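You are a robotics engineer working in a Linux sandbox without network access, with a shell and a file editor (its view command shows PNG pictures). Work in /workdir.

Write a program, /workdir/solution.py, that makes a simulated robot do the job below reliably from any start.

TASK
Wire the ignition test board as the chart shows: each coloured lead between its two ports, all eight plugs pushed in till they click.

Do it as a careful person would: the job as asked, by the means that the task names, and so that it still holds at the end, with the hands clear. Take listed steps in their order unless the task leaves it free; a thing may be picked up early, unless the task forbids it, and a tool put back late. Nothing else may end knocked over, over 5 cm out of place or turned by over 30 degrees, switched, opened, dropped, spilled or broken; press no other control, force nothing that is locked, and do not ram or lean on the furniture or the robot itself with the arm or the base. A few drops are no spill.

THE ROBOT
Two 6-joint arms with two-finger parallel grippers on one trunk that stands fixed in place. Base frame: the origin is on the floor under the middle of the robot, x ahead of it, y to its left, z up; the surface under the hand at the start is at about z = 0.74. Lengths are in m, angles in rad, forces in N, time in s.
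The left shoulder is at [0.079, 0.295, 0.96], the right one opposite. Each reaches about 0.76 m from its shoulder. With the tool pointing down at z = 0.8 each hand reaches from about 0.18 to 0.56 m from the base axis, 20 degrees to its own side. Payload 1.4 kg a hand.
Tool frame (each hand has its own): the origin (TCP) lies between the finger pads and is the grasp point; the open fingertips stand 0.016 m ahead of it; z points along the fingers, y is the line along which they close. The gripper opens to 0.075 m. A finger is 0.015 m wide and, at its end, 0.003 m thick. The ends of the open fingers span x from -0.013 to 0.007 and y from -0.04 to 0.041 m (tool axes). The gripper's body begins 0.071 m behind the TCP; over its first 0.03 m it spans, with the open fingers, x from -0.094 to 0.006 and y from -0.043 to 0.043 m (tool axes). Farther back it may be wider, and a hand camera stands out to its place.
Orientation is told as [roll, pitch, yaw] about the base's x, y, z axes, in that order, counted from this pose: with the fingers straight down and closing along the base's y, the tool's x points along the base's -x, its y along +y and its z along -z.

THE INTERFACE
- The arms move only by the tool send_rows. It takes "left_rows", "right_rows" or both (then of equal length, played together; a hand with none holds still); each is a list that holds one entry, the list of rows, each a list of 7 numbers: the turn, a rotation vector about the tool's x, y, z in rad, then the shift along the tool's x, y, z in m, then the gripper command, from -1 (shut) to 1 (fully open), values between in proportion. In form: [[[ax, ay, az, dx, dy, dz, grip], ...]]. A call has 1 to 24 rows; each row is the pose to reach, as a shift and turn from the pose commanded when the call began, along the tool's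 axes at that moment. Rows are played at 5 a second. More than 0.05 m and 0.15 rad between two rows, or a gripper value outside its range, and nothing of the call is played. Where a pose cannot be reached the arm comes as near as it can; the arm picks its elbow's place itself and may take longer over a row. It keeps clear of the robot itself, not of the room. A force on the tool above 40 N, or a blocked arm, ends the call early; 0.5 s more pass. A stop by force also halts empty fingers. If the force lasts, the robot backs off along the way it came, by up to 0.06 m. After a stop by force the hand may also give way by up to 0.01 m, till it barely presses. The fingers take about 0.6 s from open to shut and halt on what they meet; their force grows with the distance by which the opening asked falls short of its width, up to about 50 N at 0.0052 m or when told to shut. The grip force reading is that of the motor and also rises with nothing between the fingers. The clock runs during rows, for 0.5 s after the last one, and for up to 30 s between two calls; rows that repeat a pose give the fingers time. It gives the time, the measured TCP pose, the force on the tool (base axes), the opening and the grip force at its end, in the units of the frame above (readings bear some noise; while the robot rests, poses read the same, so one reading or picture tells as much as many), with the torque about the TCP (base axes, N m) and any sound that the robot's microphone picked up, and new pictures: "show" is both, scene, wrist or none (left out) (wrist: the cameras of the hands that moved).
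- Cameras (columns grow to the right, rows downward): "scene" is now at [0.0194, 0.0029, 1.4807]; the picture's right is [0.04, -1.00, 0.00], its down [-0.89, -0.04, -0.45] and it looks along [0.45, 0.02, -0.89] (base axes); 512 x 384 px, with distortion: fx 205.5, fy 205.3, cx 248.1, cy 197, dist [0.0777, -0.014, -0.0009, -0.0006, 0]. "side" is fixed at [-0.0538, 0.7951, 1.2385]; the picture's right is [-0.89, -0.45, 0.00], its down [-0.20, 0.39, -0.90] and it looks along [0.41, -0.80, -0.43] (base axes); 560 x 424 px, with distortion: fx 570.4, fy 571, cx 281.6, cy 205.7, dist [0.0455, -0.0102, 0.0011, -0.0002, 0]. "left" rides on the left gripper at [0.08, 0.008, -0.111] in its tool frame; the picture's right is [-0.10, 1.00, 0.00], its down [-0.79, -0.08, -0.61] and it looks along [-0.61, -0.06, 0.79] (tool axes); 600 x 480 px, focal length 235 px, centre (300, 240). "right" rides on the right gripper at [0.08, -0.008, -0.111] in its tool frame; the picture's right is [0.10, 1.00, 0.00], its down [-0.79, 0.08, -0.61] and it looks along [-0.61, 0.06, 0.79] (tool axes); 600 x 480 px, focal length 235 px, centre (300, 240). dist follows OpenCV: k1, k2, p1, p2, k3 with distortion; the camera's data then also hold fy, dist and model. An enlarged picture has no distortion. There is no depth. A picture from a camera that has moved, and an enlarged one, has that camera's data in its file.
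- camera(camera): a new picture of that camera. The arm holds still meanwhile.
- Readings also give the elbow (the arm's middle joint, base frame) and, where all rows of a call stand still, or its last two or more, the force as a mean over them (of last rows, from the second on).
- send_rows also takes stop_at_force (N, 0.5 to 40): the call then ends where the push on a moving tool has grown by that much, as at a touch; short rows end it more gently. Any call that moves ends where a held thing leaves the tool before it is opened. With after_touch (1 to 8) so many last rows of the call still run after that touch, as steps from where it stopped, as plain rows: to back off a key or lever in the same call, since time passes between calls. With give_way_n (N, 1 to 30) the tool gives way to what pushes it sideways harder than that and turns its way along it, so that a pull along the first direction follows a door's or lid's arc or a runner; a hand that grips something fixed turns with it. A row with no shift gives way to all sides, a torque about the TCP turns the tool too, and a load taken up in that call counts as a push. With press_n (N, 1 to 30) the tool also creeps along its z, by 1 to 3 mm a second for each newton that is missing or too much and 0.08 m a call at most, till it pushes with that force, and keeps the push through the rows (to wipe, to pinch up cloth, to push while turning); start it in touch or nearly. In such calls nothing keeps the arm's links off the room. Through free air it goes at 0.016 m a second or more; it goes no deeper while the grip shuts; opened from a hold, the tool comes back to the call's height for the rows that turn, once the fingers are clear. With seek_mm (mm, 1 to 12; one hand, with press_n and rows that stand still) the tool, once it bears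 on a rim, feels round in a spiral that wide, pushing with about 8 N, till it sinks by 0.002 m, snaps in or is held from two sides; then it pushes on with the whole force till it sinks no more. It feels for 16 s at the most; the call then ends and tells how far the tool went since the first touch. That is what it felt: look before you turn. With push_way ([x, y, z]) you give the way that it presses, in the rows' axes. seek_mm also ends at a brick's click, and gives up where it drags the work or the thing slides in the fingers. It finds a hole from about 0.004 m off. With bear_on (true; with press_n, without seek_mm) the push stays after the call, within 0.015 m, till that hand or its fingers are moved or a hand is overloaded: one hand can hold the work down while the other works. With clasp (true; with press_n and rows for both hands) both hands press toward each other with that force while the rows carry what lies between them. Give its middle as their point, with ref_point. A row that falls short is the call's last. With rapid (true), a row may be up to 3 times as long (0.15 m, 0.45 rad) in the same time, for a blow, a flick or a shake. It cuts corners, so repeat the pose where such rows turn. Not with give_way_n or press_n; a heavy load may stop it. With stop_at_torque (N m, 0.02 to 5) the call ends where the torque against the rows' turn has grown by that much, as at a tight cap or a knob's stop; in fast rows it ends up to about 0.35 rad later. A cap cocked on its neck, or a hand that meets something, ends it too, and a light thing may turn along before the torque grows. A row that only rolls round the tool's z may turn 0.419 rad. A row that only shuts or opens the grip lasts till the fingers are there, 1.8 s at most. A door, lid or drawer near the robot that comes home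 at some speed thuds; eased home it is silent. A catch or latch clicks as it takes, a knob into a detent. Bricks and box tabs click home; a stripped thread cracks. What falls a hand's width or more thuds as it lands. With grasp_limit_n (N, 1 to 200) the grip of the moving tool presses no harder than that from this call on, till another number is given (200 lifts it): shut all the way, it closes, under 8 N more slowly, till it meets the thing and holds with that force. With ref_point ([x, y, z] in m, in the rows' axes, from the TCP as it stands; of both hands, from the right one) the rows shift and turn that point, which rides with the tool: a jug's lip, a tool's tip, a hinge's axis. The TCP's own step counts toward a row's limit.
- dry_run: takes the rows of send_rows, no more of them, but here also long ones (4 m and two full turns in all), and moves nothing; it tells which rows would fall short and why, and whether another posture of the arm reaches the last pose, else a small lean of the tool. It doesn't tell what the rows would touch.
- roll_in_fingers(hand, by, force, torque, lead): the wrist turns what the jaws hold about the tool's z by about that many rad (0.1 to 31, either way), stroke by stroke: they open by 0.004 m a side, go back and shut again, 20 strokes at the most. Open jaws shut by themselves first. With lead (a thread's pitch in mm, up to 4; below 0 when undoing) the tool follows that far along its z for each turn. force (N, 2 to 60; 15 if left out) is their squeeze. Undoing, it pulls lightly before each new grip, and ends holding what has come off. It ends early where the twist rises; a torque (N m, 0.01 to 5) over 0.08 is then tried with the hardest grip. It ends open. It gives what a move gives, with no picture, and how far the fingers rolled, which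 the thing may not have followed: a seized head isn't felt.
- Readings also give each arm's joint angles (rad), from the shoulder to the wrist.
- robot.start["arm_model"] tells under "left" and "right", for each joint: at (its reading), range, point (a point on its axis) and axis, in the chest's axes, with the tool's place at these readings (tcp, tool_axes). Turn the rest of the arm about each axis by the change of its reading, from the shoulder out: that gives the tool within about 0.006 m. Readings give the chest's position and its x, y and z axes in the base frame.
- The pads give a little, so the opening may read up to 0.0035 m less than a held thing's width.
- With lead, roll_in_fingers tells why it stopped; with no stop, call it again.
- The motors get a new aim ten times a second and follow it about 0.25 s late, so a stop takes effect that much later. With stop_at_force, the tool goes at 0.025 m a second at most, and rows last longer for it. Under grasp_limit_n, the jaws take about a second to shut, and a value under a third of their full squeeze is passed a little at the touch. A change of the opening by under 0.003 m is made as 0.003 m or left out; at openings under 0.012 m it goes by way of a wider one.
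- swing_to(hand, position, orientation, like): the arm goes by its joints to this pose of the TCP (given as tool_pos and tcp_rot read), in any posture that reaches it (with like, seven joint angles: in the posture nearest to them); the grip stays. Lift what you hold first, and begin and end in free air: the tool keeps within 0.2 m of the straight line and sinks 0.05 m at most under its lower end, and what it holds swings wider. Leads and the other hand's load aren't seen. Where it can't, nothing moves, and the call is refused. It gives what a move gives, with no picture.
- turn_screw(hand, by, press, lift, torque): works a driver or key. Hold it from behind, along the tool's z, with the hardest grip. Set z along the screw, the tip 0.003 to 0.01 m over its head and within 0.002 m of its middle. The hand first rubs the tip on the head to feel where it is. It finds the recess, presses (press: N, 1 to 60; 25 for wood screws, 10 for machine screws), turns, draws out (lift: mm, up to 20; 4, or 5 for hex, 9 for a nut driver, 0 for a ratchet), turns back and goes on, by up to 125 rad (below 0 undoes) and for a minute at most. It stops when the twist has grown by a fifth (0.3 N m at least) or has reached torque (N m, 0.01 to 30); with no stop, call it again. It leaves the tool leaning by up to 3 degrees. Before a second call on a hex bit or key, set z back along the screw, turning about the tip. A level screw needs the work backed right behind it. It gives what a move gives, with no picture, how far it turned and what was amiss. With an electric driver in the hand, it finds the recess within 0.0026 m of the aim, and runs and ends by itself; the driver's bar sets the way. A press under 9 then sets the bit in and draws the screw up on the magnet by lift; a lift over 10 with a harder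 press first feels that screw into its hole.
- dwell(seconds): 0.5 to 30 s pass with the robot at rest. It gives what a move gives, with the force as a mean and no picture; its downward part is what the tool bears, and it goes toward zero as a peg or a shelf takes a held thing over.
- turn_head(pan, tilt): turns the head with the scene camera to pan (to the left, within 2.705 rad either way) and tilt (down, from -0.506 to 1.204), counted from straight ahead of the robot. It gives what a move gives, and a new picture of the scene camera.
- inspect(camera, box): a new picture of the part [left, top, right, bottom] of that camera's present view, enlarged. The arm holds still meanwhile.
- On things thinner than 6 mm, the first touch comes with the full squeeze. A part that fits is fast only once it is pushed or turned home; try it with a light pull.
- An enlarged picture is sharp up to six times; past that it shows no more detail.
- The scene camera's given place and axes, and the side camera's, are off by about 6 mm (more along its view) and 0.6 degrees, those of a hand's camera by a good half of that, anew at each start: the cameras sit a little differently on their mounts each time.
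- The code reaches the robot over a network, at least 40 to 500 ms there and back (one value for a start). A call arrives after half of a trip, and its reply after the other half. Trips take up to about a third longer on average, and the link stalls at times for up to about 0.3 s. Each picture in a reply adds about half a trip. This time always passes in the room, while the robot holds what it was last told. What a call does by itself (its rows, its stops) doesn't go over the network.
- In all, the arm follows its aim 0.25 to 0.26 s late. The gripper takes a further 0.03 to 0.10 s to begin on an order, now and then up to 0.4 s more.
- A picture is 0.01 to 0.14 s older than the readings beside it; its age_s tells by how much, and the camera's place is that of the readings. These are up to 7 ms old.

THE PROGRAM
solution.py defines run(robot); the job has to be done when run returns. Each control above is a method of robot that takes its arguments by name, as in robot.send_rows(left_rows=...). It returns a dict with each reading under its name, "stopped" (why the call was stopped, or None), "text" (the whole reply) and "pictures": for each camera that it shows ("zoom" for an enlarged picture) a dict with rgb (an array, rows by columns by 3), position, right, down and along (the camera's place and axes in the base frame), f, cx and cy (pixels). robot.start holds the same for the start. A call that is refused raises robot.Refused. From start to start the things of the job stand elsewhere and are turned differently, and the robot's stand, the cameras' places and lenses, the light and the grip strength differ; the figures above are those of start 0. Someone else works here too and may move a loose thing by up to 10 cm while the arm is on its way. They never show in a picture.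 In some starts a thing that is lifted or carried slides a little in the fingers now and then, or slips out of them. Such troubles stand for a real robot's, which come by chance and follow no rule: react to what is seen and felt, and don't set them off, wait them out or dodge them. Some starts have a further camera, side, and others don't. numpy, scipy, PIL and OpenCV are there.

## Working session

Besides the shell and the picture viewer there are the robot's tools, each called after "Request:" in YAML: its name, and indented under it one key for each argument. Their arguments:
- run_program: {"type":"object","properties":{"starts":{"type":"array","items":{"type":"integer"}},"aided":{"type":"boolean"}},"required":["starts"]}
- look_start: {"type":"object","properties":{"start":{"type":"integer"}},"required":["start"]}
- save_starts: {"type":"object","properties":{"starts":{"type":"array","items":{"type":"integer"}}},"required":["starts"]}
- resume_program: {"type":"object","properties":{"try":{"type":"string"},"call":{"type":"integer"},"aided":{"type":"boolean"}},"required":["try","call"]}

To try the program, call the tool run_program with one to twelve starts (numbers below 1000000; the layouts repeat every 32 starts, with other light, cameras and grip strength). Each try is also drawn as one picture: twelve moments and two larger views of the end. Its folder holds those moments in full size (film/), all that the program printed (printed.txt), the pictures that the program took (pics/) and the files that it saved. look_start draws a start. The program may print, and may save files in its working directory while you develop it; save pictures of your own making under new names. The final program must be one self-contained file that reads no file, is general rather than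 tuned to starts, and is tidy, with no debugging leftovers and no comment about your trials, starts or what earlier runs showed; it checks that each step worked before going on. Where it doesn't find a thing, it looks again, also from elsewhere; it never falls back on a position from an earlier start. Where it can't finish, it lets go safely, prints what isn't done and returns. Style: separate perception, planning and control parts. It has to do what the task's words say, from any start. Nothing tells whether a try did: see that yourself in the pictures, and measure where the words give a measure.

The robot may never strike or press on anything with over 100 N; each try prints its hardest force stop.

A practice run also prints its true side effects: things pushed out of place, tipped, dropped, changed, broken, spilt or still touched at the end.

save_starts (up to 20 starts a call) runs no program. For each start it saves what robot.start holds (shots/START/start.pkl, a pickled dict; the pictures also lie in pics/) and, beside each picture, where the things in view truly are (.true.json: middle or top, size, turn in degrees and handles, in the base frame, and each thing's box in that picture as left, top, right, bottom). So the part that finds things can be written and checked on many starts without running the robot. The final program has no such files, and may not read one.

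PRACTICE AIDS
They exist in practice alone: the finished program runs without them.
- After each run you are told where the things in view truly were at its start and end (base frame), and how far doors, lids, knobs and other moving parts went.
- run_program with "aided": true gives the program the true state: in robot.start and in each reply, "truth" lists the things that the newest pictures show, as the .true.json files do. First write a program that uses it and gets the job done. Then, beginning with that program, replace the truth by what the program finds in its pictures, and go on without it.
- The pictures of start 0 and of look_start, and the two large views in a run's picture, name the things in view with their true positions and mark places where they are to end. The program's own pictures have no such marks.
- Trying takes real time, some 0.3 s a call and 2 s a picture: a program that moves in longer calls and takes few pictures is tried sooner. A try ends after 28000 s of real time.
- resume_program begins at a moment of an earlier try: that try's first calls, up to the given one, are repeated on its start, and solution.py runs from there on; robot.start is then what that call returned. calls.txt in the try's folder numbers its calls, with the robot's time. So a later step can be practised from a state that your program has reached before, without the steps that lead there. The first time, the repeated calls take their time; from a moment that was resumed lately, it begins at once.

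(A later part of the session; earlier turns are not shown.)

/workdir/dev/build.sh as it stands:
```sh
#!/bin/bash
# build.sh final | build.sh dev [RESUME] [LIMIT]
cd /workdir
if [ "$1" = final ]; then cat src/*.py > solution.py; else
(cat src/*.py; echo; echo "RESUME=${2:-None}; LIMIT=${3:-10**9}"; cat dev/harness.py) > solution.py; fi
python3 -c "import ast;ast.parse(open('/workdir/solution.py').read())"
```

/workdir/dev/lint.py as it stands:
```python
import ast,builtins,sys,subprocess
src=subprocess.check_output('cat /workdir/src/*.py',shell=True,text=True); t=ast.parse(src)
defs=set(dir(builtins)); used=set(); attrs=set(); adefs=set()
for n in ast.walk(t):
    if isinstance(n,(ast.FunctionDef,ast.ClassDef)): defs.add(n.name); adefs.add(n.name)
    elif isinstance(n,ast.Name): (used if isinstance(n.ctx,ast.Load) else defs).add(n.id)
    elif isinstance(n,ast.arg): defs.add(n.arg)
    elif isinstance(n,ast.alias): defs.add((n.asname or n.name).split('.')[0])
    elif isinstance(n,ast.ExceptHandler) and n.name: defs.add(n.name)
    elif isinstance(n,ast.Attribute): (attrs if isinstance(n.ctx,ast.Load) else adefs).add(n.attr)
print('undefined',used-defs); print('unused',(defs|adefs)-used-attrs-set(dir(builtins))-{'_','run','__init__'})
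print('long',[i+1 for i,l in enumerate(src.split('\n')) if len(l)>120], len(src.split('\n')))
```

Request:
run_program:
  starts: [383,56,57,124,120,142,358,75]
  aided: true

```text
start 383: the program ran to its end; ended at 567 s after 415 calls; force stops 0; side effects: none; picture: runs/063_start383/film.png
truly, at the start (base frame, m): red lead middle [0.283, 0.029, 0.742]; red bullet plug middle [0.291, 0.228, 0.746], turned 6.0 degrees; red bullet plug middle [0.274, -0.169, 0.746], turned 177.0 degrees; white lead middle [0.321, -0.005, 0.742]; white bullet plug middle [0.32, 0.153, 0.746], turned 179.0 degrees; white bullet plug middle [0.322, -0.165, 0.746], turned 8.0 degrees; yellow lead middle [0.379, 0.089, 0.742]; yellow bullet plug middle [0.408, 0.286, 0.746], turned 170.0 degrees; yellow bullet plug middle [0.352, -0.108, 0.746], turned 152.0 degrees; green lead middle [0.406, 0.035, 0.742]; green bullet plug middle [0.406, 0.194, 0.746], turned 1.0 degrees; green bullet plug middle [0.406, -0.124, 0.746], turned 12.0 degrees; case dowel middle [0.39, 0.4, 0.754], turned 90.0 degrees; thrust washer middle [0.332, 0.4, 0.748], turned 90.0 degrees; countershaft middle [0.5, 0.395, 0.795], turned 90.0 degrees; shift drum middle [0.45, 0.445, 0.791], turned 90.0 degrees
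truly, at the end (base frame, m): red lead middle [0.491, 0.187, 0.885]; red bullet plug middle [0.483, 0.288, 0.786], turned -176.0 degrees; red bullet plug middle [0.483, 0.103, 0.786], turned -126.0 degrees; white lead middle [0.49, 0.167, 0.873]; white bullet plug middle [0.483, 0.212, 0.786], turned -179.0 degrees; white bullet plug middle [0.483, 0.141, 0.786], turned -69.0 degrees; yellow lead middle [0.497, -0.056, 0.882]; yellow bullet plug middle [0.483, 0.027, 0.786], turned -45.0 degrees; yellow bullet plug middle [0.483, -0.157, 0.786], turned 5.0 degrees; green lead middle [0.488, -0.042, 0.875]; green bullet plug middle [0.483, -0.011, 0.786], turned -127.0 degrees; green bullet plug middle [0.483, -0.08, 0.786], turned 16.0 degrees; shift drum middle [0.45, 0.445, 0.791], turned 90.0 degrees; case dowel middle [0.39, 0.45, 0.754], turned 90.0 degrees; thrust washer middle [0.332, 0.45, 0.748], turned 90.0 degrees; case dowel middle [0.39, 0.4, 0.754], turned 90.0 degrees
seated 8 calls 416 setbacks 0 rests 2

start 56: the program ran to its end; ended at 652 s after 386 calls; force stops 0; side effects: none; picture: runs/063_start56/film.png
truly, at the start (base frame, m): red lead middle [0.359, 0.093, 0.742]; red bullet plug middle [0.373, 0.291, 0.746], turned 175.0 degrees; red bullet plug middle [0.344, -0.106, 0.746], turned -4.0 degrees; white lead middle [0.402, 0.132, 0.742]; white bullet plug middle [0.422, 0.29, 0.746], turned 168.0 degrees; white bullet plug middle [0.397, -0.026, 0.746], turned 1.0 degrees; yellow lead middle [0.385, 0.011, 0.744]; yellow bullet plug middle [0.467, 0.191, 0.746], turned 150.0 degrees; yellow bullet plug middle [0.336, -0.18, 0.746], turned -6.0 degrees; green lead middle [0.429, -0.047, 0.742]; green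 bullet plug middle [0.444, 0.111, 0.746], turned 0.0 degrees; green bullet plug middle [0.415, -0.206, 0.746], turned -3.0 degrees; thrust washer middle [0.382, 0.35, 0.748], turned 90.0 degrees; case dowel middle [0.44, 0.35, 0.754], turned 90.0 degrees; thrust washer middle [0.382, 0.4, 0.748], turned 90.0 degrees; countershaft middle [0.55, 0.345, 0.795], turned 90.0 degrees
truly, at the end (base frame, m): red lead middle [0.546, 0.139, 0.885]; red bullet plug middle [0.533, 0.238, 0.786], turned -176.0 degrees; red bullet plug middle [0.533, 0.053, 0.786], turned -79.0 degrees; white lead middle [0.543, 0.115, 0.872]; white bullet plug middle [0.533, 0.162, 0.786], turned -180.0 degrees; white bullet plug middle [0.533, 0.091, 0.786], turned -94.0 degrees; yellow lead middle [0.55, -0.107, 0.881]; yellow bullet plug middle [0.533, -0.023, 0.786], turned -55.0 degrees; yellow bullet plug middle [0.533, -0.207, 0.786], turned -21.0 degrees; green lead middle [0.543, -0.091, 0.875]; green bullet plug middle [0.533, -0.061, 0.786], turned -141.0 degrees; green bullet plug middle [0.533, -0.13, 0.786], turned -1.0 degrees; shift drum middle [0.5, 0.395, 0.791], turned 90.0 degrees; thrust washer middle [0.382, 0.4, 0.748], turned 90.0 degrees; case dowel middle [0.44, 0.4, 0.754], turned 90.0 degrees; thrust washer middle [0.382, 0.35, 0.748], turned 90.0 degrees
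seated 8 calls 387 setbacks 0 rests 2

start 57: the program ran to its end; ended at 721 s after 395 calls; force stops 0; side effects: none; picture: runs/063_start57/film.png
truly, at the start (base frame, m): red lead middle [0.364, -0.013, 0.742]; red bullet plug middle [0.387, 0.181, 0.746], turned 3.0 degrees; red bullet plug middle [0.339, -0.207, 0.746], turned 178.0 degrees; white lead middle [0.346, -0.041, 0.744]; white bullet plug middle [0.306, 0.112, 0.746], turned 20.0 degrees; white bullet plug middle [0.4, -0.19, 0.746], turned -157.0 degrees; yellow lead middle [0.413, -0.107, 0.742]; yellow bullet plug middle [0.427, 0.091, 0.746], turned 171.0 degrees; yellow bullet plug middle [0.396, -0.305, 0.746], turned 171.0 degrees; green lead middle [0.462, -0.09, 0.742]; green bullet plug middle [0.464, 0.069, 0.746], turned 0.0 degrees; green bullet plug middle [0.459, -0.249, 0.746], turned 11.0 degrees; thrust washer middle [0.382, 0.25, 0.748], turned 90.0 degrees; case dowel middle [0.44, 0.25, 0.754], turned 90.0 degrees; thrust washer middle [0.382, 0.3, 0.748], turned 90.0 degrees; case dowel middle [0.44, 0.3, 0.754], turned 90.0 degrees
truly, at the end (base frame, m): red lead middle [0.545, 0.04, 0.885]; red bullet plug middle [0.533, 0.138, 0.786], turned 176.0 degrees; red bullet plug middle [0.533, -0.047, 0.786], turned -89.0 degrees; white lead middle [0.536, 0.016, 0.874]; white bullet plug middle [0.533, 0.062, 0.786], turned 145.0 degrees; white bullet plug middle [0.533, -0.009, 0.786], turned 29.0 degrees; yellow lead middle [0.547, -0.207, 0.883]; yellow bullet plug middle [0.533, -0.123, 0.786], turned -113.0 degrees; yellow bullet plug middle [0.533, -0.307, 0.786], turned 0.0 degrees; green lead middle [0.542, -0.196, 0.875]; green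 bullet plug middle [0.533, -0.161, 0.786], turned -160.0 degrees; green bullet plug middle [0.533, -0.23, 0.786], turned -23.0 degrees; purple marked gear middle [0.37, 0.51, 0.748], turned 90.0 degrees; blue work t-shirt middle [0.518, -0.507, 0.783], its own corners (two of the hem, then the upper outer ends) [[0.635, -0.541, 0.742], [0.565, -0.4, 0.742], [0.514, -0.429, 0.749], [0.543, -0.549, 0.741]], the middle of its top edge [0.451, -0.403, 0.745], 12% lying open; thrust washer middle [0.382, 0.3, 0.748], turned 90.0 degrees; shift drum middle [0.5, 0.295, 0.791], turned 90.0 degrees
seated 8 calls 396 setbacks 0 rests 2

start 124: the program ran to its end; ended at 676 s after 444 calls; force stops 0; side effects: none; picture: runs/063_start124/film.png
truly, at the start (base frame, m): red lead middle [0.304, 0.024, 0.742]; red bullet plug middle [0.302, 0.223, 0.746], turned 9.0 degrees; red bullet plug middle [0.305, -0.175, 0.746], turned 180.0 degrees; white lead middle [0.337, 0.098, 0.742]; white bullet plug middle [0.333, 0.257, 0.746], turned 180.0 degrees; white bullet plug middle [0.34, -0.061, 0.746], turned 9.0 degrees; yellow lead middle [0.373, 0.075, 0.742]; yellow bullet plug middle [0.384, 0.274, 0.746], turned 175.0 degrees; yellow bullet plug middle [0.364, -0.124, 0.746], turned 175.0 degrees; green lead middle [0.395, 0.035, 0.742]; green bullet plug middle [0.423, 0.189, 0.746], turned 160.0 degrees; green bullet plug middle [0.393, -0.124, 0.746], turned 4.0 degrees; case dowel middle [0.39, 0.4, 0.754], turned 90.0 degrees; thrust washer middle [0.332, 0.4, 0.748], turned 90.0 degrees; countershaft middle [0.5, 0.395, 0.795], turned 90.0 degrees; shift drum middle [0.45, 0.445, 0.791], turned 90.0 degrees
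truly, at the end (base frame, m): red lead middle [0.489, 0.195, 0.887]; red bullet plug middle [0.483, 0.288, 0.786], turned 176.0 degrees; red bullet plug middle [0.483, 0.103, 0.786], turned -48.0 degrees; white lead middle [0.492, 0.172, 0.874]; white bullet plug middle [0.483, 0.212, 0.786], turned -176.0 degrees; white bullet plug middle [0.483, 0.141, 0.786], turned 9.0 degrees; yellow lead middle [0.515, -0.055, 0.873]; yellow bullet plug middle [0.483, 0.027, 0.786], turned -94.0 degrees; yellow bullet plug middle [0.483, -0.157, 0.786], turned 2.0 degrees; green lead middle [0.496, -0.035, 0.873]; green bullet plug middle [0.483, -0.011, 0.786], turned -104.0 degrees; green bullet plug middle [0.483, -0.08, 0.786], turned 11.0 degrees; shift drum middle [0.45, 0.445, 0.791], turned 90.0 degrees; case dowel middle [0.39, 0.45, 0.754], turned 90.0 degrees; thrust washer middle [0.332, 0.45, 0.748], turned 90.0 degrees; case dowel middle [0.39, 0.4, 0.754], turned 90.0 degrees
seated 8 calls 445 setbacks 0 rests 2

start 120: the program ran to its end; ended at 731 s after 459 calls; force stops 0; side effects: none; picture: runs/063_start120/film.png
truly, at the start (base frame, m): red lead middle [0.359, 0.093, 0.742]; red bullet plug middle [0.373, 0.291, 0.746], turned 175.0 degrees; red bullet plug middle [0.344, -0.106, 0.746], turned -4.0 degrees; white lead middle [0.402, 0.132, 0.742]; white bullet plug middle [0.422, 0.29, 0.746], turned 168.0 degrees; white bullet plug middle [0.397, -0.026, 0.746], turned 1.0 degrees; yellow lead middle [0.385, 0.011, 0.744]; yellow bullet plug middle [0.467, 0.191, 0.746], turned 150.0 degrees; yellow bullet plug middle [0.336, -0.18, 0.746], turned -6.0 degrees; green lead middle [0.429, -0.047, 0.742]; green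 bullet plug middle [0.444, 0.111, 0.746], turned 0.0 degrees; green bullet plug middle [0.415, -0.206, 0.746], turned -3.0 degrees; thrust washer middle [0.382, 0.35, 0.748], turned 90.0 degrees; case dowel middle [0.44, 0.35, 0.754], turned 90.0 degrees; thrust washer middle [0.382, 0.4, 0.748], turned 90.0 degrees; case dowel middle [0.44, 0.4, 0.754], turned 90.0 degrees
truly, at the end (base frame, m): red lead middle [0.548, 0.139, 0.884]; red bullet plug middle [0.533, 0.238, 0.786], turned -176.0 degrees; red bullet plug middle [0.533, 0.053, 0.786], turned -82.0 degrees; white lead middle [0.542, 0.113, 0.872]; white bullet plug middle [0.533, 0.162, 0.786], turned 158.0 degrees; white bullet plug middle [0.533, 0.091, 0.786], turned -64.0 degrees; yellow lead middle [0.548, -0.11, 0.882]; yellow bullet plug middle [0.533, -0.023, 0.786], turned -70.0 degrees; yellow bullet plug middle [0.533, -0.207, 0.786], turned -22.0 degrees; green lead middle [0.543, -0.092, 0.875]; green bullet plug middle [0.533, -0.061, 0.786], turned -145.0 degrees; green bullet plug middle [0.533, -0.13, 0.786], turned 0.0 degrees; thrust washer middle [0.382, 0.4, 0.748], turned 90.0 degrees; shift drum middle [0.5, 0.395, 0.791], turned 90.0 degrees; case dowel middle [0.44, 0.4, 0.754], turned 90.0 degrees; thrust washer middle [0.382, 0.35, 0.748], turned 90.0 degrees
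seated 8 calls 460 setbacks 0 rests 2

start 142: the program ran to its end; ended at 555 s after 389 calls; force stops 0; side effects: none; picture: runs/063_start142/film.png
truly, at the start (base frame, m): red lead middle [0.37, 0.076, 0.742]; red bullet plug middle [0.385, 0.274, 0.746], turned 0.0 degrees; red bullet plug middle [0.354, -0.123, 0.746], turned 174.0 degrees; white lead middle [0.39, -0.054, 0.744]; white bullet plug middle [0.414, 0.103, 0.746], turned 162.0 degrees; white bullet plug middle [0.387, -0.213, 0.746], turned 3.0 degrees; yellow lead middle [0.405, 0.006, 0.743]; yellow bullet plug middle [0.37, 0.201, 0.746], turned -179.0 degrees; yellow bullet plug middle [0.424, -0.192, 0.746], turned 8.0 degrees; green lead middle [0.458, 0.005, 0.742]; green bullet plug middle [0.458, 0.164, 0.746], turned 1.0 degrees; green bullet plug middle [0.458, -0.154, 0.746], turned 7.0 degrees; thrust washer middle [0.382, 0.35, 0.748], turned 90.0 degrees; case dowel middle [0.44, 0.35, 0.754], turned 90.0 degrees; countershaft middle [0.55, 0.345, 0.795], turned 90.0 degrees; shift drum middle [0.5, 0.395, 0.791], turned 90.0 degrees
truly, at the end (base frame, m): red lead middle [0.546, 0.14, 0.885]; red bullet plug middle [0.533, 0.238, 0.786], turned -176.0 degrees; red bullet plug middle [0.533, 0.053, 0.786], turned -77.0 degrees; white lead middle [0.543, 0.116, 0.873]; white bullet plug middle [0.533, 0.162, 0.786], turned 158.0 degrees; white bullet plug middle [0.533, 0.091, 0.786], turned -34.0 degrees; yellow lead middle [0.546, -0.108, 0.883]; yellow bullet plug middle [0.533, -0.023, 0.786], turned -101.0 degrees; yellow bullet plug middle [0.533, -0.207, 0.786], turned 1.0 degrees; green lead middle [0.543, -0.085, 0.873]; green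 bullet plug middle [0.533, -0.061, 0.786], turned -101.0 degrees; green bullet plug middle [0.533, -0.13, 0.786], turned 21.0 degrees; shift drum middle [0.5, 0.395, 0.791], turned 90.0 degrees; thrust washer middle [0.382, 0.4, 0.748], turned 90.0 degrees; case dowel middle [0.44, 0.4, 0.754], turned 90.0 degrees; blue work t-shirt middle [0.518, -0.407, 0.783], its own corners (two of the hem, then the upper outer ends) [[0.635, -0.441, 0.742], [0.565, -0.3, 0.742], [0.514, -0.329, 0.749], [0.543, -0.449, 0.741]], the middle of its top edge [0.451, -0.303, 0.745], 12% lying open
seated 8 calls 390 setbacks 0 rests 1

start 358: the program ran to its end; ended at 721 s after 512 calls; force stops 0; side effects: none; picture: runs/063_start358/film.png
truly, at the start (base frame, m): red lead middle [0.324, 0.008, 0.742]; red bullet plug middle [0.343, 0.206, 0.746], turned 1.0 degrees; red bullet plug middle [0.306, -0.191, 0.746], turned 174.0 degrees; white lead middle [0.331, -0.097, 0.743]; white bullet plug middle [0.314, 0.059, 0.746], turned -172.0 degrees; white bullet plug middle [0.324, -0.256, 0.746], turned -4.0 degrees; yellow lead middle [0.371, -0.071, 0.742]; yellow bullet plug middle [0.348, 0.125, 0.746], turned 18.0 degrees; yellow bullet plug middle [0.36, -0.27, 0.746], turned 124.0 degrees; green lead middle [0.381, -0.027, 0.744]; green bullet plug middle [0.392, 0.132, 0.746], turned 173.0 degrees; green bullet plug middle [0.355, -0.182, 0.746], turned -9.0 degrees; thrust washer middle [0.332, 0.3, 0.748], turned 90.0 degrees; case dowel middle [0.39, 0.3, 0.754], turned 90.0 degrees; countershaft middle [0.5, 0.295, 0.795], turned 90.0 degrees; thrust washer middle [0.332, 0.35, 0.748], turned 90.0 degrees
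truly, at the end (base frame, m): red lead middle [0.5, 0.091, 0.885]; red bullet plug middle [0.483, 0.188, 0.786], turned 157.0 degrees; red bullet plug middle [0.483, 0.003, 0.786], turned -21.0 degrees; white lead middle [0.496, 0.067, 0.872]; white bullet plug middle [0.483, 0.112, 0.786], turned -160.0 degrees; white bullet plug middle [0.483, 0.041, 0.786], turned -48.0 degrees; yellow lead middle [0.502, -0.158, 0.882]; yellow bullet plug middle [0.483, -0.073, 0.786], turned -101.0 degrees; yellow bullet plug middle [0.483, -0.257, 0.786], turned 2.0 degrees; green lead middle [0.5, -0.136, 0.871]; green bullet plug middle [0.483, -0.111, 0.786], turned -105.0 degrees; green bullet plug middle [0.483, -0.18, 0.786], turned -24.0 degrees; blue work t-shirt middle [0.469, -0.457, 0.783], its own corners (two of the hem, then the upper outer ends) [[0.585, -0.491, 0.742], [0.515, -0.349, 0.742], [0.464, -0.379, 0.749], [0.493, -0.499, 0.741]], the middle of its top edge [0.401, -0.353, 0.745], 12% lying open; shift drum middle [0.45, 0.345, 0.791], turned 90.0 degrees; case dowel middle [0.39, 0.35, 0.754], turned 90.0 degrees; thrust washer middle [0.332, 0.35, 0.748], turned 90.0 degrees
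seated 8 calls 513 setbacks 0 rests 3

start 75: the program ran to its end; ended at 784 s after 597 calls; force stops 0; side effects: none; picture: runs/063_start75/film.png
truly, at the start (base frame, m): red lead middle [0.285, 0.042, 0.742]; red bullet plug middle [0.296, 0.241, 0.746], turned 5.0 degrees; red bullet plug middle [0.274, -0.157, 0.746], turned 176.0 degrees; white lead middle [0.343, 0.102, 0.742]; white bullet plug middle [0.343, 0.26, 0.746], turned 178.0 degrees; white bullet plug middle [0.344, -0.057, 0.746], turned 9.0 degrees; yellow lead middle [0.384, 0.021, 0.742]; yellow bullet plug middle [0.375, 0.217, 0.746], turned 175.0 degrees; yellow bullet plug middle [0.427, -0.172, 0.746], turned -171.0 degrees; green lead middle [0.396, 0.018, 0.746]; green bullet plug middle [0.416, 0.175, 0.746], turned 176.0 degrees; green bullet plug middle [0.35, -0.134, 0.746], turned -18.0 degrees; blue work t-shirt middle [0.468, -0.357, 0.783], its own corners (two of the hem, then the upper outer ends) [[0.585, -0.391, 0.742], [0.515, -0.25, 0.742], [0.464, -0.279, 0.749], [0.493, -0.399, 0.741]], the middle of its top edge [0.401, -0.253, 0.745], 12% lying open; thrust washer middle [0.332, 0.4, 0.748], turned 90.0 degrees; case dowel middle [0.39, 0.4, 0.754], turned 90.0 degrees; countershaft middle [0.5, 0.395, 0.795], turned 90.0 degrees
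truly, at the end (base frame, m): red lead middle [0.49, 0.188, 0.885]; red bullet plug middle [0.483, 0.288, 0.786], turned -176.0 degrees; red bullet plug middle [0.483, 0.103, 0.786], turned -125.0 degrees; white lead middle [0.488, 0.17, 0.874]; white bullet plug middle [0.483, 0.212, 0.786], turned 176.0 degrees; white bullet plug middle [0.483, 0.141, 0.786], turned -25.0 degrees; yellow lead middle [0.497, -0.072, 0.884]; yellow bullet plug middle [0.483, 0.027, 0.786], turned 171.0 degrees; yellow bullet plug middle [0.483, -0.157, 0.786], turned -23.0 degrees; green lead middle [0.506, -0.043, 0.871]; green bullet plug middle [0.483, -0.011, 0.786], turned -111.0 degrees; green bullet plug middle [0.483, -0.08, 0.786], turned -53.0 degrees; shift drum middle [0.45, 0.445, 0.791], turned 90.0 degrees; case dowel middle [0.39, 0.45, 0.754], turned 90.0 degrees; thrust washer middle [0.332, 0.45, 0.748], turned 90.0 degrees; case dowel middle [0.39, 0.4, 0.754], turned 90.0 degrees
seated 8 calls 598 setbacks 1 rests 5
```

```bash
cd /workdir && dev/build.sh final && cmp solution.py dev/final063.py && echo same && python3 dev/lint.py; wc -l solution.py
```

```text
same
undefined set()
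unused set()
long [] 2035
2034 solution.py
```

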